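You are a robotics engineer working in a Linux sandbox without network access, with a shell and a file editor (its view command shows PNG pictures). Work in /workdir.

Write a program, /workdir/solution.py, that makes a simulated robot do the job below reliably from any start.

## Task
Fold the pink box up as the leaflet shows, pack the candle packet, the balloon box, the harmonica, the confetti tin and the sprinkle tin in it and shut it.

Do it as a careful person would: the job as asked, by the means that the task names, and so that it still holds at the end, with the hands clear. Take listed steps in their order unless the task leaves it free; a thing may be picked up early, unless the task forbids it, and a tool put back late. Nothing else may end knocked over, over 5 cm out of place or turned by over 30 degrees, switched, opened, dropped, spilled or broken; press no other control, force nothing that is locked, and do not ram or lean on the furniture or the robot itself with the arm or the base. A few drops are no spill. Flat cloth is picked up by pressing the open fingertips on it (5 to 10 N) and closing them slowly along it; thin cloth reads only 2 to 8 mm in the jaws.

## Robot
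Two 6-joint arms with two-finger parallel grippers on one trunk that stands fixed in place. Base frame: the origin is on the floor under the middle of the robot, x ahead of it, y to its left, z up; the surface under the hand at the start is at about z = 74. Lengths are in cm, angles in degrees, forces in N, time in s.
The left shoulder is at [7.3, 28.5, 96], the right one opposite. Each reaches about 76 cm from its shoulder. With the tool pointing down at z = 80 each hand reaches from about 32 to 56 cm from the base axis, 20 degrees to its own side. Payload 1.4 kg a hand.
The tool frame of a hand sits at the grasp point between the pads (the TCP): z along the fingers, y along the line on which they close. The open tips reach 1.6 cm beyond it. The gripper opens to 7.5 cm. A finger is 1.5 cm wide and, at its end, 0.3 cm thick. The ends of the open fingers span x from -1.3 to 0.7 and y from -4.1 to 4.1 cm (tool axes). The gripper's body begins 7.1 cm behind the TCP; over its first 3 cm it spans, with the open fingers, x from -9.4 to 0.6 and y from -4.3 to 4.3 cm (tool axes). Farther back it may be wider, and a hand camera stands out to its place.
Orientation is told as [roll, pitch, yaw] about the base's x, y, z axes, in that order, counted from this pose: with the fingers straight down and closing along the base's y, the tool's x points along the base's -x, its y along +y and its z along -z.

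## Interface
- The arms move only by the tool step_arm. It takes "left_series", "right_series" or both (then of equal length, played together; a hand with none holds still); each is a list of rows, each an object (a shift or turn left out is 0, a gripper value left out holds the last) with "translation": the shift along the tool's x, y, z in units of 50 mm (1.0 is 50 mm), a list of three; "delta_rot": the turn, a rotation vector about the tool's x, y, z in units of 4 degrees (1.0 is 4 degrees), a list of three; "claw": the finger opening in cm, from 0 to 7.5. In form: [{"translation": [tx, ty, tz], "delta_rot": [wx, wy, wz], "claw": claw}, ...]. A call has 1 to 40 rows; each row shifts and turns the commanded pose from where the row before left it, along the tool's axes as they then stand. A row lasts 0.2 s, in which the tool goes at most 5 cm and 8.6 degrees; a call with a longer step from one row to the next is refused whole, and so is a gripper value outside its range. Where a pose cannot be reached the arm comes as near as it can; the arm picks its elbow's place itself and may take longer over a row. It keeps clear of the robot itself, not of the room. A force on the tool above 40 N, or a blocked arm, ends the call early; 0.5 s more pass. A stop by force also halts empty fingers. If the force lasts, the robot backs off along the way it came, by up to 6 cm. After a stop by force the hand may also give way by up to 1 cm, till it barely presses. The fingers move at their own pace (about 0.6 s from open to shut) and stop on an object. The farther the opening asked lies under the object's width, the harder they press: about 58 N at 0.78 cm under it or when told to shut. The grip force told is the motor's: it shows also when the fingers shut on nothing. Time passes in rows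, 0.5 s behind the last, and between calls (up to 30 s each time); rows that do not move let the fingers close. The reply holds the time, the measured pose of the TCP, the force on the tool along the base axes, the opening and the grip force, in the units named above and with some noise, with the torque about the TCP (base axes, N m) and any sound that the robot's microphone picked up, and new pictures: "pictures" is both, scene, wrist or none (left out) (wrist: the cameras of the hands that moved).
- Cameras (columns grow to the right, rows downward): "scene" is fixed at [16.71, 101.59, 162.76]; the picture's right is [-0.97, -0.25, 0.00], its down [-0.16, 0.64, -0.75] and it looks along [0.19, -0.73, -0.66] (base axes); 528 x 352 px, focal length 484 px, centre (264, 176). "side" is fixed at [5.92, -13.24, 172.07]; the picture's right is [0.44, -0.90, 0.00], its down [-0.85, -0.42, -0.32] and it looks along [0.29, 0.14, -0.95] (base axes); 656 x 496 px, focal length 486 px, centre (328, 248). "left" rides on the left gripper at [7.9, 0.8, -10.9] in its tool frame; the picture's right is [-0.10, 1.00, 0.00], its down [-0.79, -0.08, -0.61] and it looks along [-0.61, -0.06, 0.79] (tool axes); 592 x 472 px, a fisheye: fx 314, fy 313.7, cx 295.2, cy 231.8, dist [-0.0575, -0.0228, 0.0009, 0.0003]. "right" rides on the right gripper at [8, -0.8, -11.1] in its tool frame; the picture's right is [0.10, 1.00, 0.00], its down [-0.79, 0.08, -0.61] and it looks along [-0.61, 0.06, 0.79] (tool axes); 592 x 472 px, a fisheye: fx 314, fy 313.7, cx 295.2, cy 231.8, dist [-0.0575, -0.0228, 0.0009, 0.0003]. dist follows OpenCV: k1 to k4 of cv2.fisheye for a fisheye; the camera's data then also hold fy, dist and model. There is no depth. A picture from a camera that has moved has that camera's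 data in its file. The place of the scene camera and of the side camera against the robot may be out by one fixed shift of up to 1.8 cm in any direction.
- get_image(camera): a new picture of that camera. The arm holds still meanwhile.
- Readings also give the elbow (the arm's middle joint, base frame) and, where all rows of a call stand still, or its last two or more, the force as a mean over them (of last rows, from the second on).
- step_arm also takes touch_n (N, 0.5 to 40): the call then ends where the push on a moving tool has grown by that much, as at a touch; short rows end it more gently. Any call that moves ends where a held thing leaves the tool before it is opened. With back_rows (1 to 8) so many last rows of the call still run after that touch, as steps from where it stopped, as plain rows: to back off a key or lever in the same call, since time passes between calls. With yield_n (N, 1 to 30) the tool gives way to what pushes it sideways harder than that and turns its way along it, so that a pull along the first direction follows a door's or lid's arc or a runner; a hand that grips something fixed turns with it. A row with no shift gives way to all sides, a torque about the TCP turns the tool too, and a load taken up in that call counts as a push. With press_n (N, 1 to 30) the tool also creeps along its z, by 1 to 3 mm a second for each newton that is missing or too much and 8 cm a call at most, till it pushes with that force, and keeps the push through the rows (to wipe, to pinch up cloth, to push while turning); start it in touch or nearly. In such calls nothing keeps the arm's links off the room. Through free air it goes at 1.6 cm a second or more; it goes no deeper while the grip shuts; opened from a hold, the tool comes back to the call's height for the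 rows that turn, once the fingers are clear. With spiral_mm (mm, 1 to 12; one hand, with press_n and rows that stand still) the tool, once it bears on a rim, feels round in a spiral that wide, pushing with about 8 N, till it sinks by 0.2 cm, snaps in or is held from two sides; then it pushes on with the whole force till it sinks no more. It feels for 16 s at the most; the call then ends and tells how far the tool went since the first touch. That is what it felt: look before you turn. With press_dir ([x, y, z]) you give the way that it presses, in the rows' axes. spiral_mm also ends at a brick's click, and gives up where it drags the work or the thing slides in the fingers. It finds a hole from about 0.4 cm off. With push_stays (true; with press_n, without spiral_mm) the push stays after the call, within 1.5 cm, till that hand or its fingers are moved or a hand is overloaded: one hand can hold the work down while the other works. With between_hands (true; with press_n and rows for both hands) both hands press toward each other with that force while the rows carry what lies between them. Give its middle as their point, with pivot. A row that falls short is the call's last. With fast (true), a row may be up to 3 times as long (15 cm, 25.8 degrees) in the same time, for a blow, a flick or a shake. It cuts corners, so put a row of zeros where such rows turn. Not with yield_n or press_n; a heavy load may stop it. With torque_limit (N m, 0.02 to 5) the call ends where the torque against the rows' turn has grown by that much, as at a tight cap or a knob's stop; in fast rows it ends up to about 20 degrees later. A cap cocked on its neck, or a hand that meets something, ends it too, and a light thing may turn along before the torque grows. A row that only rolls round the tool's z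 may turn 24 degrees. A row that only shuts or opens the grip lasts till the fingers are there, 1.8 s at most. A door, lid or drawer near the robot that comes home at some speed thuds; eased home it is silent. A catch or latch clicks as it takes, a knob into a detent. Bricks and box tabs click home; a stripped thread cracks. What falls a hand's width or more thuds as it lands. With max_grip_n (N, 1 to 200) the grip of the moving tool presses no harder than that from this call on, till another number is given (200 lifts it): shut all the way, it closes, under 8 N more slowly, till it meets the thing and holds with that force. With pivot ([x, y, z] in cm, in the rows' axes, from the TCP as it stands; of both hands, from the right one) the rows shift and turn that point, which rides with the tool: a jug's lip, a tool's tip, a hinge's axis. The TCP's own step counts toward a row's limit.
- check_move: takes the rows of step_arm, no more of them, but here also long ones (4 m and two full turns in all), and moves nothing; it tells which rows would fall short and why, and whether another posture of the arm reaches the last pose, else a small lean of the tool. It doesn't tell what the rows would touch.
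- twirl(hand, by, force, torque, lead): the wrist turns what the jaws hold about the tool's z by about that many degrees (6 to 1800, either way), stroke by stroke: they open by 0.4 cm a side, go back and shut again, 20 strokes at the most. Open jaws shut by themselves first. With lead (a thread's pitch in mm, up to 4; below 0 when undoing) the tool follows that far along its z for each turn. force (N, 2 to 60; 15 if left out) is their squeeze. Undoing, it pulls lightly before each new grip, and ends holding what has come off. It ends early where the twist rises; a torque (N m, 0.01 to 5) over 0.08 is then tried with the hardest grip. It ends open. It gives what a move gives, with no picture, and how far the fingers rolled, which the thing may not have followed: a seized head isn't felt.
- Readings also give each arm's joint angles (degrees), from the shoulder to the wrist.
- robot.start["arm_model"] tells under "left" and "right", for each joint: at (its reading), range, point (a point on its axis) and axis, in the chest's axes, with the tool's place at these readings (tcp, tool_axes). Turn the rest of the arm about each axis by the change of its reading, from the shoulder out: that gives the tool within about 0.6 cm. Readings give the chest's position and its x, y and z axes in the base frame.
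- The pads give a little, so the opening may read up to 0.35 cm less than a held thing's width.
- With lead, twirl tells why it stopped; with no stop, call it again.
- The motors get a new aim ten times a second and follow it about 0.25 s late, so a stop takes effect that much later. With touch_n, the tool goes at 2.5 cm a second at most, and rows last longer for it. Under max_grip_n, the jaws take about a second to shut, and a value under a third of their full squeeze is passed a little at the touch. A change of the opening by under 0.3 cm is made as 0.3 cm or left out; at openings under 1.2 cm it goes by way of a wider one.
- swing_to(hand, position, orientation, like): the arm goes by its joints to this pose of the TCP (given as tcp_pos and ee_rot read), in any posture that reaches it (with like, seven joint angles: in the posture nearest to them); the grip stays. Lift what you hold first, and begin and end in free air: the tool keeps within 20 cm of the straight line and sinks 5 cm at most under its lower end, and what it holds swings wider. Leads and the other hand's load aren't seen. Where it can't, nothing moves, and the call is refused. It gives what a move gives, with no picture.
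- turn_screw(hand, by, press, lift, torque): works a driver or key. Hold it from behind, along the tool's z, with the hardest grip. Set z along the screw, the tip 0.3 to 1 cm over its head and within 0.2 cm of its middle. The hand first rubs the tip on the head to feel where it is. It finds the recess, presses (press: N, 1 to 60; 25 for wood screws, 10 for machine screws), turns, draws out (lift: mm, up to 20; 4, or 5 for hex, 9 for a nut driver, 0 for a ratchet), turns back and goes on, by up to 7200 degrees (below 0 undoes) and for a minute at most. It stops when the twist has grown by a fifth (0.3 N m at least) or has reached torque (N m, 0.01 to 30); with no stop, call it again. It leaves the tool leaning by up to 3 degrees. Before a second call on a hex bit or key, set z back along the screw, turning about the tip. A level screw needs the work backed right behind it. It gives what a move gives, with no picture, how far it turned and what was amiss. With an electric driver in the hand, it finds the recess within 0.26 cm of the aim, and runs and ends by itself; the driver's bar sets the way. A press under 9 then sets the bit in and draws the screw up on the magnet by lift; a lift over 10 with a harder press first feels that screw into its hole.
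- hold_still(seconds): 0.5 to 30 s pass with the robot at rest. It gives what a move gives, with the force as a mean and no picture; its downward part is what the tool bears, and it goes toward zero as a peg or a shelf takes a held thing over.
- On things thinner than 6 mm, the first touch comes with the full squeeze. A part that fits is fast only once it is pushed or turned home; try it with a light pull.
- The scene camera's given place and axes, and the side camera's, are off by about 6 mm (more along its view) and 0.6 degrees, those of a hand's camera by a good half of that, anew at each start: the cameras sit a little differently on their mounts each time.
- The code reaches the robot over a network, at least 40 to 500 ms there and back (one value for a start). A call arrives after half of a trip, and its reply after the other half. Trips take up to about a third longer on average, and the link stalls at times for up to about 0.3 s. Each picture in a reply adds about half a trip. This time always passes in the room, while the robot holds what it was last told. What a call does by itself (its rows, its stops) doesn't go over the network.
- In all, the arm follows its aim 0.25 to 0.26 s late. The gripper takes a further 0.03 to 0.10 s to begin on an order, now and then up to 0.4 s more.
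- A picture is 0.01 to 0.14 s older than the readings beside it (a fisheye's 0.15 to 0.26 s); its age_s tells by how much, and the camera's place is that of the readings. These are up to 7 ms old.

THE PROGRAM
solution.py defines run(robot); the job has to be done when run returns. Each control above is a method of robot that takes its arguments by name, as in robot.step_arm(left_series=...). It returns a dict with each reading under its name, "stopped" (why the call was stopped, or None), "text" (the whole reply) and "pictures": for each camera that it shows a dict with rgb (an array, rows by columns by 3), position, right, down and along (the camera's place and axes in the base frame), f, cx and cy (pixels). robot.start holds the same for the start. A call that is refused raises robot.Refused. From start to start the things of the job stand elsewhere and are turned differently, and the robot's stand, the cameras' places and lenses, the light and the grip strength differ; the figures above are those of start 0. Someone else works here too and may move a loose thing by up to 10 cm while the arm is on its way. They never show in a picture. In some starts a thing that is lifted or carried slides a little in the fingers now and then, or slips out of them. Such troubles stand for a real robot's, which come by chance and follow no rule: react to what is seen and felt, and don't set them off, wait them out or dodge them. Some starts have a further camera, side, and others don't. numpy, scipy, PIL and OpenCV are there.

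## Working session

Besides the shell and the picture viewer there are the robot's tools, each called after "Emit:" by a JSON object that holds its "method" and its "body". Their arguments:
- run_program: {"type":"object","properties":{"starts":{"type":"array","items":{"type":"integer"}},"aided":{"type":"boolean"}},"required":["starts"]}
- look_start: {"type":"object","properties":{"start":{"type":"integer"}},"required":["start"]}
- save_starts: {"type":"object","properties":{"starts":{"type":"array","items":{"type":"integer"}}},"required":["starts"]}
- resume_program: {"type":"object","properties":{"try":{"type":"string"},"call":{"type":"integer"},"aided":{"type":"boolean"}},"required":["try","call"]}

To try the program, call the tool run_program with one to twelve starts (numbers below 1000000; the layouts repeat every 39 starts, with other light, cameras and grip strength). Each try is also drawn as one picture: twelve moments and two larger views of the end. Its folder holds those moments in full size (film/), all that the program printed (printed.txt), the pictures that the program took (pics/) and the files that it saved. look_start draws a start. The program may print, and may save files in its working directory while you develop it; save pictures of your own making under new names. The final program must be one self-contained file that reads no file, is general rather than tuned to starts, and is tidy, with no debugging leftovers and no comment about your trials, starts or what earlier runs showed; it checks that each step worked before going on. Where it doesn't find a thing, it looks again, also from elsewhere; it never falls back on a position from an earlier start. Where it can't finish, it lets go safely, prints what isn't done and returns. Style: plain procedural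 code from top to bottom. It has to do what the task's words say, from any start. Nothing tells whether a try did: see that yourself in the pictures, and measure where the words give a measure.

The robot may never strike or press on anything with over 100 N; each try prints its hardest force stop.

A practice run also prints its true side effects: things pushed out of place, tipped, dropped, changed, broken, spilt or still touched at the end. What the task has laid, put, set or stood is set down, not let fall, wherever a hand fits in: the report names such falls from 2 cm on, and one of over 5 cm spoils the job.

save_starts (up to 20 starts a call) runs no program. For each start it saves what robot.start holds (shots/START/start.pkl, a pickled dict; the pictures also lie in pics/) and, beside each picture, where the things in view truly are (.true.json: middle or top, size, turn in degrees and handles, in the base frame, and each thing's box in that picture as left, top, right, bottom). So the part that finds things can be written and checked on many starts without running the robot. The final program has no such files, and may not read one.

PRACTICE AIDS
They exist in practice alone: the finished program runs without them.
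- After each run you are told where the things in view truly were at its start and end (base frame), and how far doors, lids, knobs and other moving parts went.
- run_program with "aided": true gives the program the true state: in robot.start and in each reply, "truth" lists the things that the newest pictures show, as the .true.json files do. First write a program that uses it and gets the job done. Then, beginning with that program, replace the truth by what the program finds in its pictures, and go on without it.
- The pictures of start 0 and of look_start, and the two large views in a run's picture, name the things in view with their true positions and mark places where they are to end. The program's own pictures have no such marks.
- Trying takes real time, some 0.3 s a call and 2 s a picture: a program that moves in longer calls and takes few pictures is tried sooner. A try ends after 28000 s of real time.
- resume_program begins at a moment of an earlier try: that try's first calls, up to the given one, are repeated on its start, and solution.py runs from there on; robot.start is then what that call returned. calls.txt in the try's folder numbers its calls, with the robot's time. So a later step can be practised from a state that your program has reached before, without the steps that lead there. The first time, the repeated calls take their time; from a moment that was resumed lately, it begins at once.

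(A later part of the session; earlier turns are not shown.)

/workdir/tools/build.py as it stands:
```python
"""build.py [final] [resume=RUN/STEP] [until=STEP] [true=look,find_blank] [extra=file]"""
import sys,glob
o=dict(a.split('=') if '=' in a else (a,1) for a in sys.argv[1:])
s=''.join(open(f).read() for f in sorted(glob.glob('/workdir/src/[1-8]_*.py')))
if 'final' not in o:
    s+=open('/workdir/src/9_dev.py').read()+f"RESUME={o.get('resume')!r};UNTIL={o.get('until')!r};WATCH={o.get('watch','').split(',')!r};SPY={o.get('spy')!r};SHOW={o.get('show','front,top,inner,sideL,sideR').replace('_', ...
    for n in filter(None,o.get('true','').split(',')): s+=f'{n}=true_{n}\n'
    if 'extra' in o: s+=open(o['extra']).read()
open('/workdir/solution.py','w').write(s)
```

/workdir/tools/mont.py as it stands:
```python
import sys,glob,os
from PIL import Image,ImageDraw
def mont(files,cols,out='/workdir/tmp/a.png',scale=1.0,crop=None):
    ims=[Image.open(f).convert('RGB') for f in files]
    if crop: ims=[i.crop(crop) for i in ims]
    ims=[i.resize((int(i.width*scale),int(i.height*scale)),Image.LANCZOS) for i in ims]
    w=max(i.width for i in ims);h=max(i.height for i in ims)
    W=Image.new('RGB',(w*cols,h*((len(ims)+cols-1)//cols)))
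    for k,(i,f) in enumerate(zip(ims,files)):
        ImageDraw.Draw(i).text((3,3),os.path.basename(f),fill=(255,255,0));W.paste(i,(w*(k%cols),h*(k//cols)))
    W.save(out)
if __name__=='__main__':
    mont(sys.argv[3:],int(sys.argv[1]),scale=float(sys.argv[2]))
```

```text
truly, parts that move: pink box inner wall turns from 90 (shut) to 0 (open) degrees: 0 at the start, -2.9 to 109.2 on the way, 88.9 at the end; pink box wall top turns from 90 (shut) to 0 (open) degrees: -0 at the start, -0 to 90.4 on the way, 90.1 at the end; pink box front wall turns from 90 (shut) to 0 (open) degrees: -0 at the start, -0 to 90.8 on the way, 89.2 at the end; pink box left front ear turns from 90 (shut) to 0 (open) degrees: 0 at the start, 0 to 112.3 on the way, 89.5 at the end; pink box left side turns from 90 (shut) to 0 (open) degrees: 0 at the start, 0 to 92 on the way, 89.7 at the end; pink box right front ear turns from 90 (shut) to 0 (open) degrees: 0 at the start, 0 to 105.3 on the way, 89.5 at the end; pink box right side turns from 90 (shut) to 0 (open) degrees: 0 at the start, 0 to 91.9 on the way, 90.4 at the end; pink box back wall turns from 90 (shut) to 0 (open) degrees: -0 at the start, -0.1 to 90.7 on the way, 87 at the end
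clearing the table: the confetti tin is not between the fingers

start 518: the program ran to its end; ended at 1444 s after 620 calls; force stops 2, the hardest at 40 N; side effects: none; picture: runs/151_start518/film.png
truly, at the start (base frame, cm): pink box middle [52.3, 17.3, 74.1], turned 11.0 degrees; candle packet middle [57.0, -16.2, 74.8], turned -124.0 degrees; pink box inside top [52.3, 17.5, 74.3], turned 11.0 degrees; balloon box middle [71.6, -2.9, 74.9], turned 73.0 degrees; harmonica middle [47.1, -5.0, 74.8], turned 138.0 degrees; confetti tin middle [60.4, -6.8, 74.8], turned 73.0 degrees; sprinkle tin middle [37.3, -6.2, 74.9], turned 1.0 degrees; pink box left side middle [40.9, 15.1, 74.1], turned to 0.0 degrees (shut 90.0, open 0.0); pink box left back ear middle [39.3, 23.5, 74.1], turned to 0.0 degrees (shut 90.0, open 0.0); pink box left front ear middle [42.6, 6.5, 74.1], turned to 0.0 degrees (shut 90.0, open 0.0); pink box left lid wing middle [38.7, 32.0, 74.1], turned to 0.0 degrees (shut 90.0, open 0.0); pink box back wall middle [50.7, 25.8, 74.1], turned to -0.0 degrees (shut 90.0, open 0.0); pink box front wall middle [53.9, 8.8, 74.1], turned to -0.0 degrees (shut 90.0, open 0.0); pink box lid middle [49.2, 33.7, 74.1], turned to -0.0 degrees (shut 90.0, open 0.0); pink box wall top middle [54.4, 6.6, 74.1], turned to -0.0 degrees (shut 90.0, open 0.0); pink box inner wall middle [54.8, 4.4, 74.1], turned to 0.0 degrees (shut 90.0, open 0.0)
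truly, at the end (base frame, cm): pink box middle [40.7, 2.1, 74.1], turned 11.0 degrees; candle packet middle [45.2, 0.7, 75.1], turned -79.0 degrees; pink box inside top [40.7, 2.3, 74.3], turned 11.0 degrees; balloon box middle [35.2, 2.9, 75.2], turned 99.0 degrees; harmonica middle [36.9, -1.4, 75.1], turned -169.0 degrees; confetti tin middle [45.1, 5.9, 75.1], turned 180.0 degrees; sprinkle tin middle [40.3, 5.2, 75.2], turned 1.0 degrees; pink box back wall middle [39.5, 8.8, 76.1], turned to 87.0 degrees (shut 90.0, open 0.0); pink box left back ear middle [32.3, 7.0, 76.1], turned to 89.4 degrees (shut 90.0, open 0.0); pink box right back ear middle [46.9, 9.7, 76.1], turned to 89.3 degrees (shut 90.0, open 0.0); pink box left front ear middle [34.8, -5.5, 76.1], turned to 89.5 degrees (shut 90.0, open 0.0); pink box wall top middle [41.9, -4.1, 78.0], turned to 91.1 degrees (shut 90.0, open 0.0); pink box front wall middle [42.0, -4.5, 76.1], turned to 89.2 degrees (shut 90.0, open 0.0); pink box lid middle [40.6, 2.8, 77.7], turned to 96.0 degrees (shut 90.0, open 0.0); pink box inner wall middle [41.8, -3.8, 76.1], turned to 87.9 degrees (shut 90.0, open 0.0); pink box lid flap middle [41.8, -3.3, 75.9], turned to 83.4 degrees (shut 90.0, open 0.0)
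truly, parts that move: pink box left side turns from 90 (shut) to 0 (open) degrees: 0 at the start, 0 to 89.7 on the way, 89.7 at the end; pink box left back ear turns from 90 (shut) to 0 (open) degrees: 0 at the start, 0 to 172 on the way, 89.4 at the end; pink box left front ear turns from 90 (shut) to 0 (open) degrees: 0 at the start, 0 to 116.9 on the way, 89.5 at the end; pink box left lid wing turns from 90 (shut) to 0 (open) degrees: 0 at the start, 0 to 91.7 on the way, 88.6 at the end; pink box back wall turns from 90 (shut) to 0 (open) degrees: -0 at the start, -0.1 to 90.7 on the way, 87 at the end; pink box front wall turns from 90 (shut) to 0 (open) degrees: -0 at the start, -0.5 to 92.4 on the way, 89.2 at the end; pink box lid turns from 90 (shut) to 0 (open) degrees: -0 at the start, -0.9 to 96.1 on the way, 96 at the end; pink box wall top turns from 90 (shut) to 0 (open) degrees: -0 at the start, -0 to 91.1 on the way, 91.1 at the end
folding the sideL: stopped in row 11 (left hand): the force on the tool passed its limit at 40 N (the readings are from after the stop); the commanded pose is now the measured one
folding the wingL: stopped in row 3 (left hand): the force on the tool passed its limit at 40 N (the readings are from after the stop); the commanded pose is now the measured one

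start 519: the program ran to its end; ended at 1370 s after 561 calls; force stops 0; side effects: none; picture: runs/151_start519/film.png
truly, at the start (base frame, cm): pink box middle [40.7, 16.5, 74.1], turned 10.0 degrees; candle packet middle [48.8, -3.5, 74.8], turned -147.0 degrees; pink box inside top [40.6, 16.6, 74.3], turned 10.0 degrees; balloon box middle [30.1, -20.9, 74.9], turned -58.0 degrees; harmonica middle [38.2, -6.5, 74.8], turned -154.0 degrees; confetti tin middle [28.8, -6.8, 74.8], turned -13.0 degrees; sprinkle tin middle [42.8, -15.7, 74.9], turned 46.0 degrees; pink box left front ear middle [30.8, 5.8, 74.1], turned to 0.0 degrees (shut 90.0, open 0.0); pink box left side middle [29.2, 14.4, 74.1], turned to 0.0 degrees (shut 90.0, open 0.0); pink box front wall middle [42.2, 8.0, 74.1], turned to -0.0 degrees (shut 90.0, open 0.0); pink box wall top middle [42.6, 5.7, 74.1], turned to -0.0 degrees (shut 90.0, open 0.0); pink box inner wall middle [43.0, 3.5, 74.1], turned to 0.0 degrees (shut 90.0, open 0.0); pink box left back ear middle [27.7, 22.8, 74.1], turned to 0.0 degrees (shut 90.0, open 0.0); pink box back wall middle [39.1, 25.0, 74.1], turned to -0.0 degrees (shut 90.0, open 0.0); pink box right front ear middle [53.6, 10.0, 74.1], turned to 0.0 degrees (shut 90.0, open 0.0); pink box right side middle [52.1, 18.6, 74.1], turned to 0.0 degrees (shut 90.0, open 0.0)
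truly, at the end (base frame, cm): pink box middle [41.4, 2.8, 74.1], turned 9.0 degrees; candle packet middle [45.9, 1.7, 75.1], turned -80.0 degrees; pink box inside top [41.4, 2.9, 74.3], turned 9.0 degrees; balloon box middle [35.2, 3.8, 75.2], turned -169.0 degrees; harmonica middle [37.4, -0.5, 75.1], turned -170.0 degrees; confetti tin middle [45.6, 7.0, 75.1], turned 2.0 degrees; sprinkle tin middle [39.5, 6.2, 75.2], turned 67.0 degrees; pink box back wall middle [40.3, 9.4, 76.1], turned to 87.0 degrees (shut 90.0, open 0.0); pink box left back ear middle [33.0, 7.8, 76.1], turned to 89.4 degrees (shut 90.0, open 0.0); pink box right back ear middle [47.7, 10.3, 76.1], turned to 89.3 degrees (shut 90.0, open 0.0); pink box left front ear middle [35.3, -4.7, 76.1], turned to 89.5 degrees (shut 90.0, open 0.0); pink box lid middle [41.3, 3.5, 77.7], turned to 96.0 degrees (shut 90.0, open 0.0); pink box wall top middle [42.5, -3.5, 78.0], turned to 91.2 degrees (shut 90.0, open 0.0); pink box front wall middle [42.5, -3.8, 76.1], turned to 89.2 degrees (shut 90.0, open 0.0); pink box left lid wing middle [32.2, 1.8, 76.3], turned to 89.2 degrees (shut 90.0, open 0.0); pink box inner wall middle [42.4, -3.1, 76.1], turned to 87.8 degrees (shut 90.0, open 0.0)
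truly, parts that move: pink box left front ear turns from 90 (shut) to 0 (open) degrees: 0 at the start, 0 to 117.6 on the way, 89.5 at the end; pink box left side turns from 90 (shut) to 0 (open) degrees: 0 at the start, 0 to 89.7 on the way, 89.7 at the end; pink box front wall turns from 90 (shut) to 0 (open) degrees: -0 at the start, -0 to 92.8 on the way, 89.2 at the end; pink box wall top turns from 90 (shut) to 0 (open) degrees: -0 at the start, -0 to 91.9 on the way, 91.2 at the end; pink box inner wall turns from 90 (shut) to 0 (open) degrees: 0 at the start, -4 to 109.4 on the way, 87.8 at the end; pink box left back ear turns from 90 (shut) to 0 (open) degrees: 0 at the start, 0 to 172 on the way, 89.4 at the end; pink box back wall turns from 90 (shut) to 0 (open) degrees: -0 at the start, -0.1 to 90.7 on the way, 87 at the end; pink box right front ear turns from 90 (shut) to 0 (open) degrees: 0 at the start, 0 to 112.2 on the way, 89.5 at the end

start 520: the program ran to its end; ended at 1619 s after 577 calls; force stops 0; side effects: none; picture: runs/151_start520/film.png
truly, at the start (base frame, cm): pink box middle [35.5, 22.9, 74.1], turned 31.0 degrees; candle packet middle [38.4, -5.5, 74.8], turned -83.0 degrees; pink box inside top [35.5, 23.1, 74.3], turned 31.0 degrees; balloon box middle [51.1, -5.9, 74.9], turned 168.0 degrees; harmonica middle [23.1, 3.6, 74.8], turned -157.0 degrees; confetti tin middle [54.7, 3.0, 74.8], turned 37.0 degrees; sprinkle tin middle [54.0, -13.6, 74.9], turned 150.0 degrees; pink box left side middle [25.6, 17.0, 74.1], turned to 0.0 degrees (shut 90.0, open 0.0); pink box left front ear middle [30.0, 9.5, 74.1], turned to 0.0 degrees (shut 90.0, open 0.0); pink box front wall middle [40.0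, 15.5, 74.1], turned to -0.0 degrees (shut 90.0, open 0.0); pink box wall top middle [41.1, 13.5, 74.1], turned to -0.0 degrees (shut 90.0, open 0.0); pink box left back ear middle [21.2, 24.4, 74.1], turned to 0.0 degrees (shut 90.0, open 0.0); pink box inner wall middle [42.3, 11.6, 74.1], turned to 0.0 degrees (shut 90.0, open 0.0); pink box back wall middle [31.1, 30.3, 74.1], turned to -0.0 degrees (shut 90.0, open 0.0); pink box left lid wing middle [17.7, 32.1, 74.1], turned to 0.0 degrees (shut 90.0, open 0.0); pink box right side middle [45.5, 28.9, 74.1], turned to 0.0 degrees (shut 90.0, open 0.0)
truly, at the end (base frame, cm): pink box middle [40.3, 2.4, 74.1], turned 10.0 degrees; candle packet middle [44.8, 1.3, 75.1], turned -80.0 degrees; pink box inside top [40.3, 2.6, 74.3], turned 10.0 degrees; balloon box middle [34.9, 3.2, 75.2], turned 99.0 degrees; harmonica middle [36.5, -1.1, 75.1], turned -170.0 degrees; confetti tin middle [44.7, 6.1, 75.1], turned 143.0 degrees; sprinkle tin middle [40.1, 5.9, 75.2], turned 160.0 degrees; pink box back wall middle [39.1, 9.0, 76.1], turned to 87.0 degrees (shut 90.0, open 0.0); pink box left back ear middle [31.9, 7.3, 76.1], turned to 89.3 degrees (shut 90.0, open 0.0); pink box left front ear middle [34.3, -5.1, 76.1], turned to 89.5 degrees (shut 90.0, open 0.0); pink box wall top middle [41.5, -3.9, 78.1], turned to 90.0 degrees (shut 90.0, open 0.0); pink box lid middle [40.2, 3.1, 77.7], turned to 96.1 degrees (shut 90.0, open 0.0); pink box front wall middle [41.5, -4.2, 76.1], turned to 89.2 degrees (shut 90.0, open 0.0); pink box inner wall middle [41.4, -3.5, 76.1], turned to 89.0 degrees (shut 90.0, open 0.0); pink box lid flap middle [41.3, -3.0, 75.9], turned to 83.3 degrees (shut 90.0, open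 0.0); pink box left lid wing middle [31.1, 1.3, 76.3], turned to 87.6 degrees (shut 90.0, open 0.0)
truly, parts that move: pink box left side turns from 90 (shut) to 0 (open) degrees: 0 at the start, 0 to 89.7 on the way, 89.7 at the end; pink box left front ear turns from 90 (shut) to 0 (open) degrees: 0 at the start, 0 to 118.6 on the way, 89.5 at the end; pink box front wall turns from 90 (shut) to 0 (open) degrees: -0 at the start, -0.1 to 91 on the way, 89.2 at the end; pink box wall top turns from 90 (shut) to 0 (open) degrees: -0 at the start, -0 to 90.1 on the way, 90 at the end; pink box left back ear turns from 90 (shut) to 0 (open) degrees: 0 at the start, 0 to 172 on the way, 89.3 at the end; pink box inner wall turns from 90 (shut) to 0 (open) degrees: 0 at the start, -2.7 to 110.5 on the way, 89 at the end; pink box back wall turns from 90 (shut) to 0 (open) degrees: -0 at the start, -0.1 to 90.7 on the way, 87 at the end; pink box left lid wing turns from 90 (shut) to 0 (open) degrees: 0 at the start, 0 to 90.4 on the way, 87.6 at the end

start 521: the program ran to its end; ended at 1359 s after 577 calls; force stops 2, the hardest at 40 N; side effects: none; picture: runs/151_start521/film.png
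truly, at the start (base frame, cm): pink box middle [49.1, 17.9, 74.1], turned -3.0 degrees; candle packet middle [49.8, -25.7, 74.8], turned 123.0 degrees; pink box inside top [49.1, 18.1, 74.3], turned -3.0 degrees; balloon box middle [34.6, -26.3, 74.9], turned 124.0 degrees; harmonica middle [25.7, -12.2, 74.8], turned -43.0 degrees; confetti tin middle [52.1, -9.8, 74.8], turned 63.0 degrees; sprinkle tin middle [37.0, -10.5, 74.9], turned 174.0 degrees; pink box left front ear middle [37.1, 9.8, 74.1], turned to 0.0 degrees (shut 90.0, open 0.0); pink box left side middle [37.5, 18.5, 74.1], turned to 0.0 degrees (shut 90.0, open 0.0); pink box front wall middle [48.7, 9.3, 74.1], turned to -0.0 degrees (shut 90.0, open 0.0); pink box wall top middle [48.6, 7.0, 74.1], turned to -0.0 degrees (shut 90.0, open 0.0); pink box inner wall middle [48.5, 4.8, 74.1], turned to 0.0 degrees (shut 90.0, open 0.0); pink box left back ear middle [38.0, 27.0, 74.1], turned to 0.0 degrees (shut 90.0, open 0.0); pink box back wall middle [49.6, 26.5, 74.1], turned to -0.0 degrees (shut 90.0, open 0.0); pink box left lid wing middle [39.3, 35.4, 74.1], turned to 0.0 degrees (shut 90.0, open 0.0); pink box right front ear middle [60.3, 8.6, 74.1], turned to 0.0 degrees (shut 90.0, open 0.0)
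truly, at the end (base frame, cm): pink box middle [40.6, 2.1, 74.1], turned 10.0 degrees; candle packet middle [45.4, 0.8, 75.1], turned 100.0 degrees; pink box inside top [40.6, 2.3, 74.3], turned 10.0 degrees; balloon box middle [35.0, 2.7, 75.2], turned 100.0 degrees; harmonica middle [36.7, -1.6, 75.1], turned 10.0 degrees; confetti tin middle [45.0, 6.0, 75.1], turned 162.0 degrees; sprinkle tin middle [39.9, 5.3, 75.2], turned -178.0 degrees; pink box back wall middle [39.4, 8.7, 76.1], turned to 87.0 degrees (shut 90.0, open 0.0); pink box left back ear middle [32.2, 7.0, 76.1], turned to 89.4 degrees (shut 90.0, open 0.0); pink box right back ear middle [46.8, 9.7, 76.1], turned to 89.3 degrees (shut 90.0, open 0.0); pink box left front ear middle [34.6, -5.4, 76.1], turned to 89.5 degrees (shut 90.0, open 0.0); pink box wall top middle [41.8, -4.2, 78.1], turned to 90.7 degrees (shut 90.0, open 0.0); pink box front wall middle [41.8, -4.5, 76.1], turned to 89.2 degrees (shut 90.0, open 0.0); pink box lid middle [40.5, 2.8, 77.7], turned to 96.1 degrees (shut 90.0, open 0.0); pink box inner wall middle [41.7, -3.8, 76.1], turned to 88.3 degrees (shut 90.0, open 0.0); pink box lid flap middle [41.6, -3.3, 75.9], turned to 83.3 degrees (shut 90.0, open 0.0)
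truly, parts that move: pink box left front ear turns from 90 (shut) to 0 (open) degrees: 0 at the start, 0 to 117.2 on the way, 89.5 at the end; pink box left side turns from 90 (shut) to 0 (open) degrees: 0 at the start, 0 to 89.7 on the way, 89.7 at the end; pink box front wall turns from 90 (shut) to 0 (open) degrees: -0 at the start, -0 to 93 on the way, 89.2 at the end; pink box wall top turns from 90 (shut) to 0 (open) degrees: -0 at the start, -0 to 90.7 on the way, 90.7 at the end; pink box inner wall turns from 90 (shut) to 0 (open) degrees: 0 at the start, -3.8 to 108.6 on the way, 88.3 at the end; pink box left back ear turns from 90 (shut) to 0 (open) degrees: 0 at the start, 0 to 172 on the way, 89.4 at the end; pink box back wall turns from 90 (shut) to 0 (open) degrees: -0 at the start, -0.2 to 90.7 on the way, 87 at the end; pink box left lid wing turns from 90 (shut) to 0 (open) degrees: 0 at the start, 0 to 91 on the way, 87.3 at the end
clearing the table: stopped in row 6 (right hand): the held thing left the tool; the commanded pose is now the measured one
folding the sideL: stopped in row 13 (left hand): the force on the tool passed its limit at 40 N (the readings are from after the stop); the commanded pose is now the measured one
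folding the sideR: stopped in row 3 (left hand): the force on the tool passed its limit at 40 N (the readings are from after the stop); the commanded pose is now the measured one

start 522: the program ran to its end; ended at 1672 s after 634 calls; force stops 3, the hardest at 40 N; side effects: none; picture: runs/151_start522/film.png
truly, at the start (base frame, cm): pink box middle [41.8, 34.5, 74.1], turned 8.0 degrees; candle packet middle [28.8, -8.0, 74.8], turned -126.0 degrees; pink box inside top [41.8, 34.6, 74.3], turned 8.0 degrees; balloon box middle [49.6, -2.3, 74.9], turned -67.0 degrees; harmonica middle [35.8, 7.2, 74.8], turned 173.0 degrees; confetti tin middle [27.9, 3.1, 74.8], turned -80.0 degrees; sprinkle tin middle [37.7, -0.4, 74.9], turned 73.0 degrees; pink box left front ear middle [31.6, 24.2, 74.1], turned to 0.0 degrees (shut 90.0, open 0.0); pink box left side middle [30.3, 32.8, 74.1], turned to 0.0 degrees (shut 90.0, open 0.0); pink box front wall middle [43.0, 25.9, 74.1], turned to -0.0 degrees (shut 90.0, open 0.0); pink box wall top middle [43.4, 23.7, 74.1], turned to -0.0 degrees (shut 90.0, open 0.0); pink box inner wall middle [43.7, 21.5, 74.1], turned to 0.0 degrees (shut 90.0, open 0.0); pink box left back ear middle [29.1, 41.3, 74.1], turned to 0.0 degrees (shut 90.0, open 0.0); pink box back wall middle [40.6, 43.0, 74.1], turned to -0.0 degrees (shut 90.0, open 0.0); pink box right front ear middle [54.5, 27.5, 74.1], turned to 0.0 degrees (shut 90.0, open 0.0); pink box right side middle [53.3, 36.1, 74.1], turned to 0.0 degrees (shut 90.0, open 0.0)
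truly, at the end (base frame, cm): pink box middle [40.6, 2.8, 74.1], turned 10.0 degrees; candle packet middle [43.8, 1.3, 75.1], turned 100.0 degrees; pink box inside top [40.5, 3.0, 74.3], turned 10.0 degrees; balloon box middle [34.7, 3.6, 75.2], turned -80.0 degrees; harmonica middle [36.4, -0.6, 75.1], turned -170.0 degrees; confetti tin middle [45.0, 6.5, 75.1], turned -46.0 degrees; sprinkle tin middle [40.0, 6.1, 75.2], turned 80.0 degrees; pink box back wall middle [39.4, 9.5, 76.1], turned to 87.0 degrees (shut 90.0, open 0.0); pink box left back ear middle [32.2, 7.8, 76.1], turned to 89.3 degrees (shut 90.0, open 0.0); pink box right back ear middle [46.8, 10.3, 76.1], turned to 89.3 degrees (shut 90.0, open 0.0); pink box left front ear middle [34.5, -4.6, 76.1], turned to 89.5 degrees (shut 90.0, open 0.0); pink box lid middle [40.4, 3.5, 77.7], turned to 96.1 degrees (shut 90.0, open 0.0); pink box wall top middle [41.6, -3.4, 78.1], turned to 90.0 degrees (shut 90.0, open 0.0); pink box front wall middle [41.7, -3.8, 76.1], turned to 89.2 degrees (shut 90.0, open 0.0); pink box inner wall middle [41.6, -3.1, 76.1], turned to 89.0 degrees (shut 90.0, open 0.0); pink box left lid wing middle [31.3, 1.8, 76.3], turned to 87.2 degrees (shut 90.0, open 0.0)
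truly, parts that move: pink box left front ear turns from 90 (shut) to 0 (open) degrees: 0 at the start, 0 to 118.9 on the way, 89.5 at the end; pink box left side turns from 90 (shut) to 0 (open) degrees: 0 at the start, 0 to 89.7 on the way, 89.7 at the end; pink box front wall turns from 90 (shut) to 0 (open) degrees: -0 at the start, -0 to 90.8 on the way, 89.2 at the end; pink box wall top turns from 90 (shut) to 0 (open) degrees: -0 at the start, -0 to 90 on the way, 90 at the end; pink box inner wall turns from 90 (shut) to 0 (open) degrees: 0 at the start, -2.2 to 108.8 on the way, 89 at the end; pink box left back ear turns from 90 (shut) to 0 (open) degrees: 0 at the start, 0 to 172 on the way, 89.3 at the end; pink box back wall turns from 90 (shut) to 0 (open) degrees: -0 at the start, -0.2 to 90.7 on the way, 87 at the end; pink box right front ear turns from 90 (shut) to 0 (open) degrees: 0 at the start, 0 to 114.8 on the way, 89.5 at the end
folding the sideL: stopped in row 8 (left hand): the force on the tool passed its limit at 40 N (the readings are from after the stop); the commanded pose is now the measured one
folding the sideL: stopped in row 10 (left hand): the force on the tool passed its limit at 40 N (the readings are from after the stop); the commanded pose is now the measured one
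folding the wingR: stopped in row 14 (left hand): the force on the tool passed its limit at 40 N (the readings are from after the stop); the commanded pose is now the measured one
packing the confetti tin: the confetti tin is not between the fingers

start 523: the program ran to its end; ended at 1337 s after 576 calls; force stops 0; side effects: none; picture: runs/151_start523/film.png
truly, at the start (base frame, cm): pink box middle [39.3, 19.4, 74.1], turned 14.0 degrees; candle packet middle [41.2, -23.6, 74.8], turned -57.0 degrees; pink box inside top [39.3, 19.5, 74.3], turned 14.0 degrees; balloon box middle [58.6, -3.9, 74.9], turned -57.0 degrees; harmonica middle [46.4, -6.7, 74.8], turned -17.0 degrees; confetti tin middle [30.2, -10.0, 74.8], turned 140.0 degrees; sprinkle tin middle [50.0, -21.7, 74.9], turned 175.0 degrees; pink box left side middle [28.1, 16.5, 74.1], turned to 0.0 degrees (shut 90.0, open 0.0); pink box front wall middle [41.5, 11.0, 74.1], turned to -0.0 degrees (shut 90.0, open 0.0); pink box back wall middle [37.2, 27.7, 74.1], turned to -0.0 degrees (shut 90.0, open 0.0); pink box left front ear middle [30.2, 8.0, 74.1], turned to 0.0 degrees (shut 90.0, open 0.0); pink box left back ear middle [26.0, 24.8, 74.1], turned to 0.0 degrees (shut 90.0, open 0.0); pink box wall top middle [42.0, 8.8, 74.1], turned to -0.0 degrees (shut 90.0, open 0.0); pink box inner wall middle [42.6, 6.6, 74.1], turned to 0.0 degrees (shut 90.0, open 0.0); pink box right side middle [50.6, 22.2, 74.1], turned to 0.0 degrees (shut 90.0, open 0.0); pink box lid middle [35.3, 35.6, 74.1], turned to -0.0 degrees (shut 90.0, open 0.0)
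truly, at the end (base frame, cm): pink box middle [40.6, 2.7, 74.1], turned 9.0 degrees; candle packet middle [45.3, 1.8, 75.1], turned -80.0 degrees; pink box inside top [40.6, 2.8, 74.3], turned 9.0 degrees; balloon box middle [35.2, 4.5, 75.2], turned -82.0 degrees; harmonica middle [36.7, -0.2, 75.1], turned 8.0 degrees; confetti tin middle [45.2, 7.4, 75.1], turned 158.0 degrees; sprinkle tin middle [40.4, 7.2, 75.2], turned -178.0 degrees; pink box back wall middle [39.5, 9.4, 76.1], turned to 87.0 degrees (shut 90.0, open 0.0); pink box left back ear middle [32.3, 7.7, 76.1], turned to 89.4 degrees (shut 90.0, open 0.0); pink box left front ear middle [34.5, -4.7, 76.1], turned to 89.5 degrees (shut 90.0, open 0.0); pink box lid middle [40.5, 3.4, 77.7], turned to 96.1 degrees (shut 90.0, open 0.0); pink box wall top middle [41.6, -3.6, 78.1], turned to 89.9 degrees (shut 90.0, open 0.0); pink box front wall middle [41.7, -3.9, 76.1], turned to 89.2 degrees (shut 90.0, open 0.0); pink box inner wall middle [41.6, -3.2, 76.1], turned to 89.0 degrees (shut 90.0, open 0.0); pink box left lid wing middle [31.4, 1.7, 76.3], turned to 87.6 degrees (shut 90.0, open 0.0); pink box lid flap middle [41.5, -2.8, 75.9], turned to 83.3 degrees (shut 90.0, open 0.0)
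truly, parts that move: pink box left side turns from 90 (shut) to 0 (open) degrees: 0 at the start, 0 to 89.9 on the way, 89.7 at the end; pink box front wall turns from 90 (shut) to 0 (open) degrees: -0 at the start, -0 to 90.8 on the way, 89.2 at the end; pink box back wall turns from 90 (shut) to 0 (open) degrees: -0 at the start, -0.1 to 90.7 on the way, 87 at the end; pink box left front ear turns from 90 (shut) to 0 (open) degrees: 0 at the start, 0 to 117.7 on the way, 89.5 at the end; pink box left back ear turns from 90 (shut) to 0 (open) degrees: 0 at the start, 0 to 172 on the way, 89.4 at the end; pink box wall top turns from 90 (shut) to 0 (open) degrees: -0 at the start, -0 to 90 on the way, 89.9 at the end; pink box inner wall turns from 90 (shut) to 0 (open) degrees: 0 at the start, -2.2 to 110.2 on the way, 89 at the end; pink box right side turns from 90 (shut) to 0 (open) degrees: 0 at the start, 0 to 90.9 on the way, 90.3 at the end
```

```bash
cd /workdir && cp solution.py tmp/solution_run151.py; ls runs/151_start513/pics/*.png | tail -28 | xargs -n1 basename | tr '\n' ' '; echo; ls runs/151_start516/pics/*.png | xargs -n1 basename | sed -n '75,200p' | tr '\n' ' '
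```

```text
481_left.png 488_left.png 491_left.png 494_left.png 498_left.png 501_left.png 505_right.png 507_right.png 520_right.png 522_right.png 532_right.png 534_right.png 545_right.png 547_right.png 561_right.png 563_right.png 574_right.png 576_right.png 587_right.png 589_right.png 601_right.png 604_right.png 607_right.png 608_right.png 611_right.png 616_left.png 621_right.png 655_right.png 
319_left.png 321_left.png 325_right.png 334_left.png 340_left.png 344_left.png 346_left.png 350_left.png 358_left.png 360_left.png 364_left.png 401_left.png 408_left.png 410_left.png 413_left.png 415_left.png 419_right.png 428_left.png 432_left.png 436_left.png 438_left.png 443_left.png 445_left.png 449_left.png 488_left.png 496_left.png 498_left.png 501_right.png 510_left.png 514_left.png 520_left.png 522_left.png 526_left.png 533_left.png 535_left.png 539_left.png 577_left.png 584_left.png 586_left.png 589_left.png 591_left.png 594_right.png 604_left.png 614_left.png 616_left.png 619_right.png 628_left.png 633_left.png 637_left.png 639_left.png 646_left.png 648_left.png 655_left.png 689_left.png 
```

View /workdir/runs/151_start513/film.png

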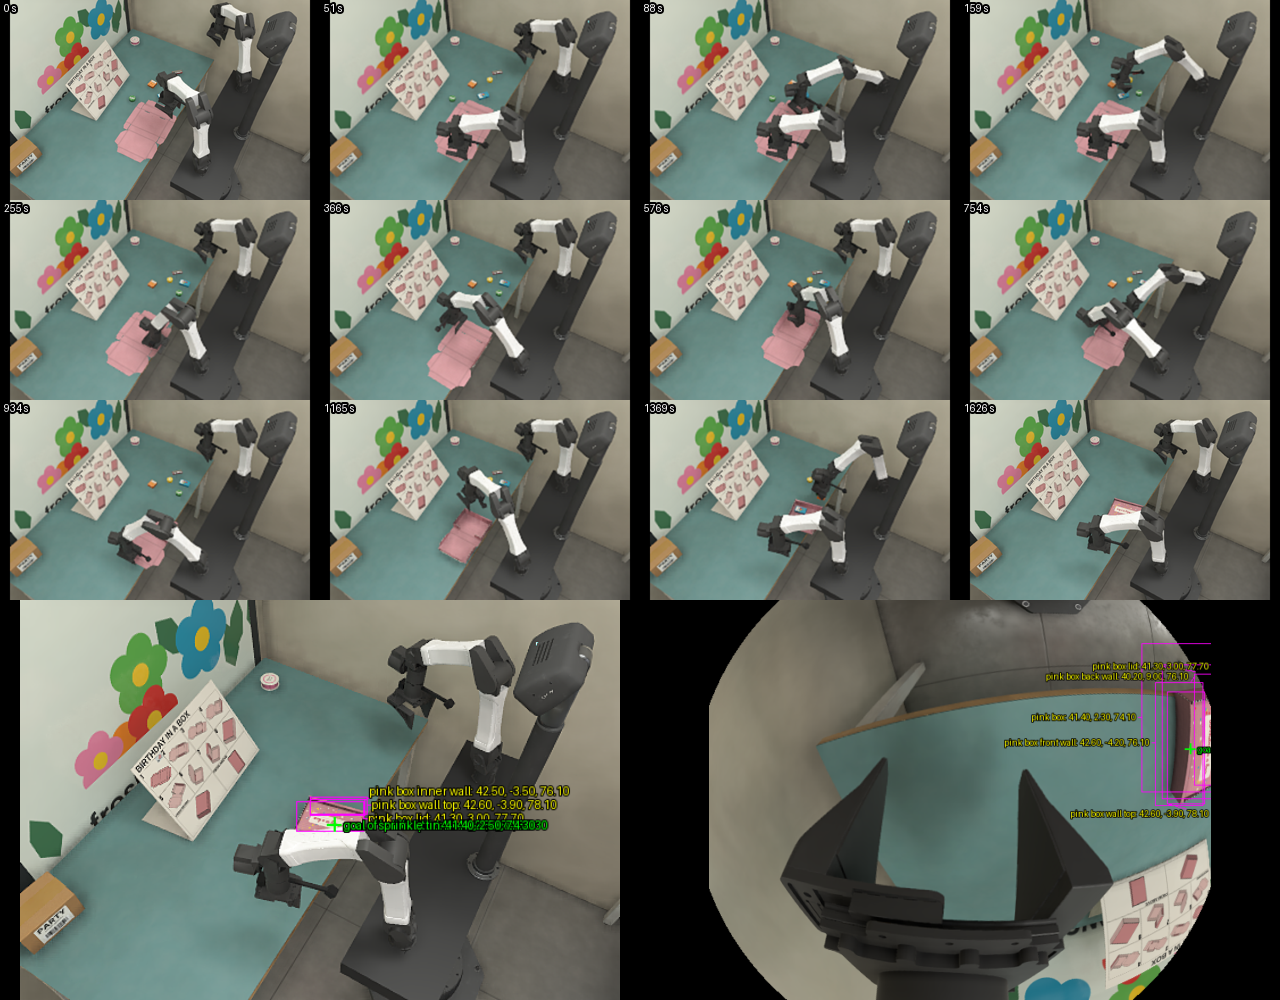

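```bash
cd /workdir && python tools/mont.py 3 0.75 runs/151_start513/pics/{576,587,589,601,604,607}_right.png && cp tmp/a.png tmp/b.png && python tools/mont.py 4 0.56 runs/151_start516/pics/{334,340,344,346,350,358,360,364,401,408,410,413}_left.png
```

```text
(no output)
```

View /workdir/tmp/b.png

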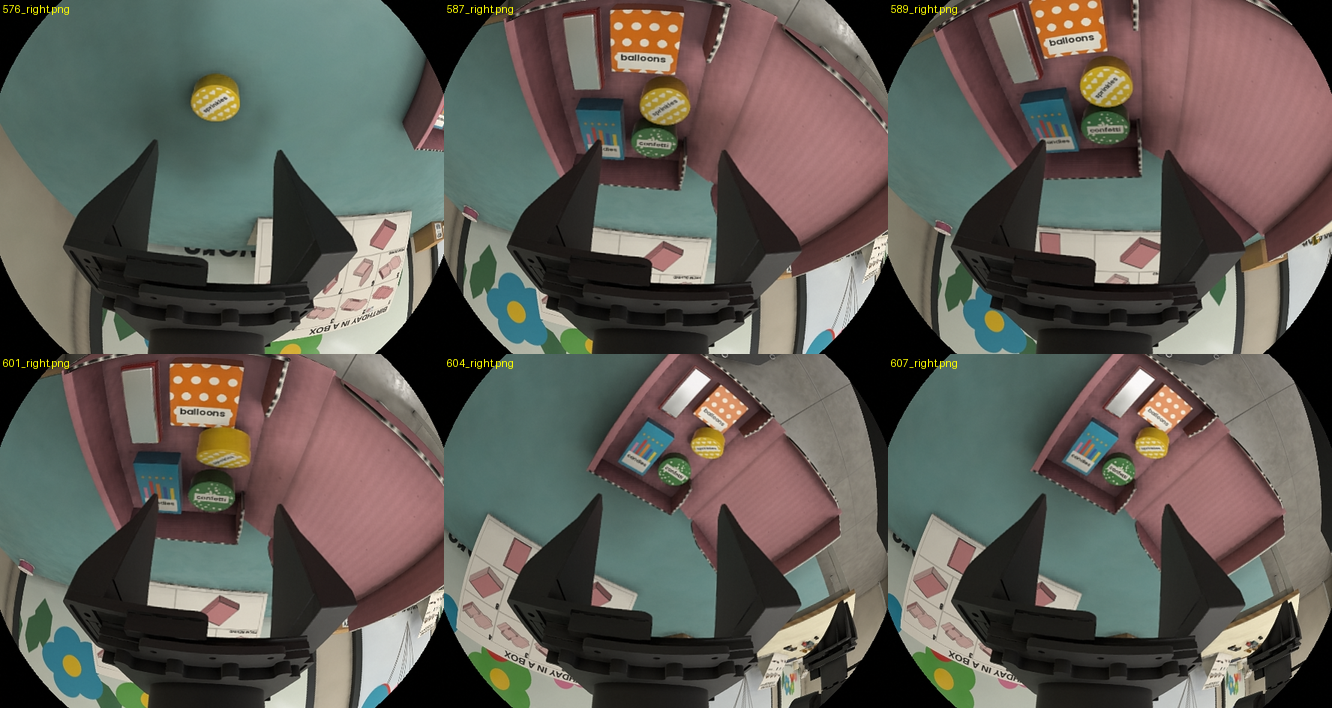

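View /workdir/tmp/a.png

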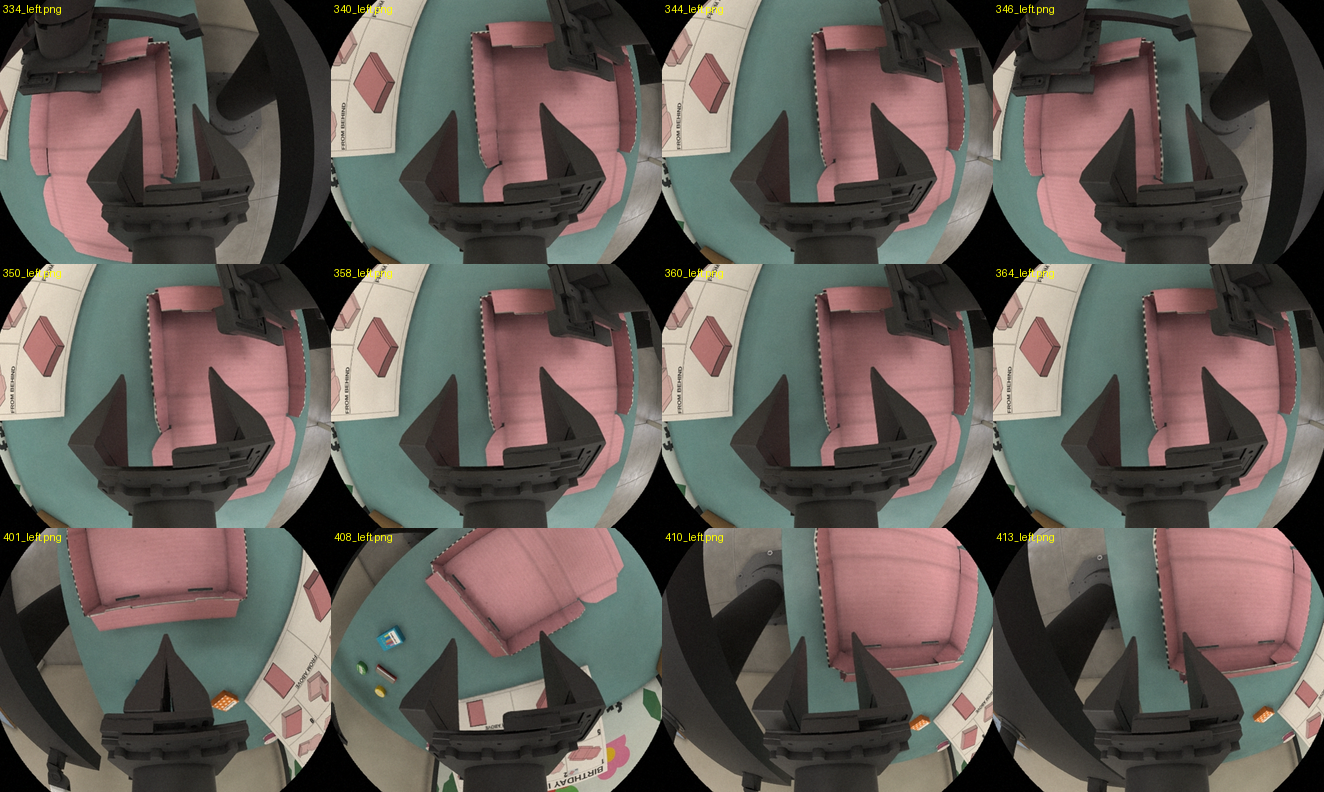

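```bash
cd /workdir && export OMP_NUM_THREADS=1 OPENBLAS_NUM_THREADS=1 && cat > dev/xtabs.py <<'E'
_insist = insist
def insist(what, done, action, tries=4):
    return _insist(what, done, action, 2 if 'locking' in what else tries)
E
python tools/build.py until=close_front watch=squeeze_front,catch_tabs,roll_hood show=front,top,inner,sideL,sideR extra=dev/xtabs.py; grep -c . runs/151_start516/calls.txt; ls runs/151_start516/pics/*.png | xargs -n1 basename | sed -n '52,78p' | tr '\n' ' '
```

```text
638
198_left.png 201_left.png 204_left.png 208_left.png 211_left.png 213_left.png 217_left.png 219_left.png 221_left.png 224_left.png 227_right.png 229_right.png 231_right.png 234_right.png 236_right.png 238_right.png 241_left.png 245_right.png 255_right.png 265_left.png 269_left.png 274_left.png 312_left.png 319_left.png 321_left.png 325_right.png 334_left.png 
```

Emit:
{"method": "run_program", "body": {"starts": [516], "aided": true}}

```text
start 516: the program ran to its end; ended at 688 s after 318 calls; force stops 2, the hardest at 40 N; side effects: none; picture: runs/152_start516/film.png
truly, at the start (base frame, cm): pink box middle [43.0, 14.3, 74.1], turned 13.0 degrees; candle packet middle [36.0, -10.9, 74.8], turned 169.0 degrees; pink box inside top [42.9, 14.5, 74.3], turned 13.0 degrees; balloon box middle [54.3, -14.2, 74.9], turned 58.0 degrees; harmonica middle [42.6, -22.1, 74.8], turned -164.0 degrees; confetti tin middle [27.2, -4.5, 74.8], turned 15.0 degrees; sprinkle tin middle [43.2, -6.9, 74.9], turned -174.0 degrees; pink box left side middle [31.6, 11.7, 74.1], turned to 0.0 degrees (shut 90.0, open 0.0); pink box left back ear middle [29.8, 20.1, 74.1], turned to 0.0 degrees (shut 90.0, open 0.0); pink box left front ear middle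 [33.6, 3.2, 74.1], turned to 0.0 degrees (shut 90.0, open 0.0); pink box back wall middle [41.1, 22.7, 74.1], turned to -0.0 degrees (shut 90.0, open 0.0); pink box front wall middle [44.9, 5.9, 74.1], turned to -0.0 degrees (shut 90.0, open 0.0); pink box wall top middle [45.4, 3.6, 74.1], turned to -0.0 degrees (shut 90.0, open 0.0); pink box left lid wing middle [28.8, 28.5, 74.1], turned to 0.0 degrees (shut 90.0, open 0.0); pink box inner wall middle [45.9, 1.5, 74.1], turned to 0.0 degrees (shut 90.0, open 0.0); pink box lid middle [39.3, 30.6, 74.1], turned to -0.0 degrees (shut 90.0, open 0.0)
truly, at the end (base frame, cm): pink box middle [41.2, 14.1, 74.2], turned 2.0 degrees; candle packet middle [36.0, -10.9, 74.8], turned 169.0 degrees; pink box inside top [41.2, 14.3, 74.3], turned 2.0 degrees; balloon box middle [54.3, -14.2, 74.9], turned 58.0 degrees; harmonica middle [42.6, -22.1, 74.8], turned -164.0 degrees; confetti tin middle [36.2, -30.0, 74.8], turned -60.0 degrees; sprinkle tin middle [46.3, -31.7, 74.9], turned -175.0 degrees; pink box wall top middle [41.4, 7.8, 78.1], turned to 90.7 degrees (shut 90.0, open 0.0); pink box inner wall middle [41.4, 8.2, 76.1], turned to 88.2 degrees (shut 90.0, open 0.0); pink box front wall middle [41.4, 7.5, 76.1], turned to 89.2 degrees (shut 90.0, open 0.0); pink box right front ear middle [48.6, 8.1, 76.1], turned to 89.5 degrees (shut 90.0, open 0.0); pink box left front ear middle [34.1, 7.5, 76.1], turned to 89.5 degrees (shut 90.0, open 0.0); pink box right side middle [50.8, 14.5, 76.1], turned to 89.0 degrees (shut 90.0, open 0.0); pink box left side middle [31.5, 13.8, 76.1], turned to 89.0 degrees (shut 90.0, open 0.0); pink box back wall middle [40.8, 22.8, 74.2], turned to -0.0 degrees (shut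 90.0, open 0.0); pink box right back ear middle [50.5, 23.0, 76.1], turned to 0.3 degrees (shut 90.0, open 0.0)
truly, parts that move: pink box left side turns from 90 (shut) to 0 (open) degrees: 0 at the start, 0 to 89.9 on the way, 89 at the end; pink box left back ear turns from 90 (shut) to 0 (open) degrees: 0 at the start, 0 to 0 on the way, 0 at the end; pink box left front ear turns from 90 (shut) to 0 (open) degrees: 0 at the start, 0 to 118 on the way, 89.5 at the end; pink box back wall turns from 90 (shut) to 0 (open) degrees: -0 at the start, -0.1 to 2.4 on the way, -0 at the end; pink box front wall turns from 90 (shut) to 0 (open) degrees: -0 at the start, -0 to 92 on the way, 89.2 at the end; pink box wall top turns from 90 (shut) to 0 (open) degrees: -0 at the start, -0 to 96.6 on the way, 90.7 at the end; pink box left lid wing turns from 90 (shut) to 0 (open) degrees: 0 at the start, 0 to 0 on the way, 0 at the end; pink box inner wall turns from 90 (shut) to 0 (open) degrees: 0 at the start, -3.8 to 104.1 on the way, 88.2 at the end
end 318 {'sL': 89, 'sR': 89, 'feL': 90, 'feR': 90, 'top': 90, 'fr': 89, 'in': 89}
```

```bash
cd /workdir; sed -n '/CREASE_HOOD/,$p' runs/152_start516/trace.txt | cut -c1-330 | head -70
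```

```text
CREASE_HOOD 156: [158 @40,27/0] [160 top=0] prise(hood) [166 top=5 @40,27/-0] stroke(hood) [169 top=12] stroke(hood) [172 top=22 @40,27/-1] stroke(hood) [175 top=31 @40,28/-1] stroke(hood) [178 top=39] stroke(hood) [181 top=54] 
CLOSE_FRONT 182: carry(sideL) [187 sL=55 @41,14/1] c c c c c c c c c anchor crease_front [212 @41,14/2] swing(right) >76 hold_front [224 @41,14/1] stand_near_side [233 @41,14/2] stand_far_side [237 sL=77] [244 sR=77] roll_hood 
  <246 fr=88 top=49 in=1 sL=76 sR=76 @41.3,14.3/1 t0 l [ 5.8 -5.   8.4] F [ 0.  0. -0.] w0.0> 
  <248 fr=88 top=49 in=1 sL=76 sR=76 @41.3,14.3/1 t0 l [ 5.7 -5.   8.4] F [-2.  1.  0.] w0.0> 
  <250 fr=88 top=49 in=2 sL=76 sR=76 @41.3,14.3/1 t0 l [ 5.6 -4.7  7. ] F [ 1.  1. -2.] w0.0> swing(left) 
  <252 fr=88 top=49 in=9 sL=76 sR=76 @41.3,14.3/1 t0 l [ 5.6 -4.3  6.5] F [-1.  1. -4.] w0.0> 
  <254 fr=89 top=51 in=14 sL=77 sR=77 @41.3,14.3/1 t0 l [ 5.6 -3.9  5.9] F [ 2.  1. -6.] w0.0> 
  <256 fr=89 top=53 in=15 sL=78 sR=78 @41.3,14.3/1 t0 l [ 5.7 -3.8  5.7] F [ 0.  0. -6.] w0.0> 
  <258 fr=88 top=55 in=17 sL=79 sR=79 @41.3,14.3/1 t0 l [ 5.6 -3.7  5.4] F [ 1. -1. -7.] w0.0> 
  <260 fr=88 top=58 in=18 sL=80 sR=80 @41.3,14.3/1 t0 l [ 5.6 -3.7  5.1] F [ 1. -0. -8.] w0.0> 
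  <262 fr=88 top=60 in=21 sL=80 sR=80 @41.3,14.3/1 t0 l [ 5.6 -3.7  4.8] F [ 0. -1. -8.] w0.0> 
  <264 fr=88 top=61 in=31 sL=82 sR=82 @41.3,14.3/1 t0 l [ 5.5 -3.6  4.3] F [ 1. -1. -9.] w0.0> 
  <266 fr=88 top=63 in=32 sL=82 sR=82 @41.3,14.3/1 t0 l [ 5.5 -3.7  4.2] F [  2.  -5. -10.] w0.0> 
  <268 fr=88 top=65 in=33 sL=83 sR=83 @41.3,14.3/1 t0 l [ 5.5 -3.7  4. ] F [ -0.  -3. -11.] w0.0> 
  <270 fr=88 top=64 in=42 sL=84 sR=84 @41.3,14.3/1 t0 l [ 5.5 -3.8  3.6] F [  0.  -4. -11.] w0.0> 
  <272 fr=88 top=97 in=41 sL=90 sR=90 @41.3,14.3/1 t0 l [ 5.5 -4.3  2.1] F [ 2. -4. -8.] w0.0> >224 squeeze_front 
  <274 fr=88 top=97 in=36 sL=90 sR=90 @41.3,14.2/1 t0 l [ 5.4 -4.2  2.4] F [ 1. -1. -3.] w0.0> 
  <276 fr=88 top=97 in=36 sL=90 sR=90 @41.3,14.2/1 t0 r [ 0.  -4.1  0.6] F [-1.  0.  1.] w5.3> 
  <278 fr=88 top=96 in=47 sL=90 sR=90 @41.1,14.5/3 t0 r [-0.1 -5.2  0.9] F [-1. -3.  0.] w3.2> 
  <280 fr=88 top=96 in=47 sL=90 sR=90 @41.1,14.5/3 t0 l [ 5.9 -4.5  6.9] F [-1. -0.  0.] w0.0> <STOP 281 stopped in row 9 (right hand): the held thing left the tool; the comma> <STOP 282 stopped in row 2 (right hand): the held thing left the tool; the comma> 
  <284 fr=90 top=76 in=104 sL=88 sR=88 @41.2,14.2/2 t0 r [-0.3 -6.4  0.8] F [-1.  1. -0.] w0.9> 
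  <286 fr=90 top=76 in=104 sL=88 sR=88 @41.2,14.2/2 t0 r [-0.2 -6.3  0.8] F [-1. -2.  0.] w0.9> catch_tabs 
  <288 fr=90 top=76 in=104 sL=88 sR=88 @41.2,14.2/2 t0 l [ 6.3 -6.4  5.5] F [ 2. -1. -1.] w0.0> 
  <290 fr=90 top=76 in=104 sL=88 sR=88 @41.2,14.2/2 t0 l [ 6.5 -6.4  5.6] F [ 2.  0. -1.] w0.0> 
  <292 fr=90 top=76 in=104 sL=88 sR=88 @41.2,14.2/2 t0 l [ 6.5 -6.4  5.6] F [ 1. -1. -0.] w0.0> 
  <294 fr=90 top=76 in=104 sL=88 sR=88 @41.2,14.2/2 t0 l [ 6.2 -6.3  3.9] F [  2.  -0. -15.] w0.0> 
  <296 fr=90 top=77 in=104 sL=88 sR=88 @41.2,14.2/2 t0 r [-0.9 -6.5  0.2] F [ -0.  -1. -19.] w0.9> 
  <298 fr=90 top=77 in=104 sL=88 sR=88 @41.2,14.2/2 t0 r [-0.9 -6.5  0.2] F [  0.  -0. -20.] w0.9> 
  <300 fr=90 top=77 in=104 sL=88 sR=88 @41.2,14.2/2 t0 r [-0.9 -6.5  0.2] F [ -1.  -1. -20.] w0.9> 
  <302 fr=90 top=77 in=104 sL=88 sR=88 @41.2,14.2/2 t0 r [-0.9 -6.5  0.2] F [ -0.  -1. -19.] w0.9> 
  <304 fr=90 top=77 in=104 sL=88 sR=88 @41.2,14.1/2 t0 r [-0.9 -6.4  0.2] F [ -1.  -1. -20.] w0.9> <click, click> 
  <306 fr=89 top=80 in=98 sL=88 sR=88 @41.2,14.1/2 t0 r [ 0.  -6.1  1.2] F [0. 1. 1.] w7.5> 
  <308 fr=89 top=80 in=98 sL=88 sR=88 @41.2,14.1/2 t0 r [ -0.4 -15.1   6.6] F [-1. -2. -0.] w7.5> 
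  <310 fr=89 top=80 in=98 sL=88 sR=88 @41.2,14.1/2 t0 l [ 6.5 -6.4  8.7] F [-1.  0.  2.] w0.0> 
  <312 fr=89 top=80 in=98 sL=88 sR=88 @41.2,14.1/2 t0 r [-11.4 -51.6  16.3] F [-0.  0. -0.] w7.5> press_home 
```

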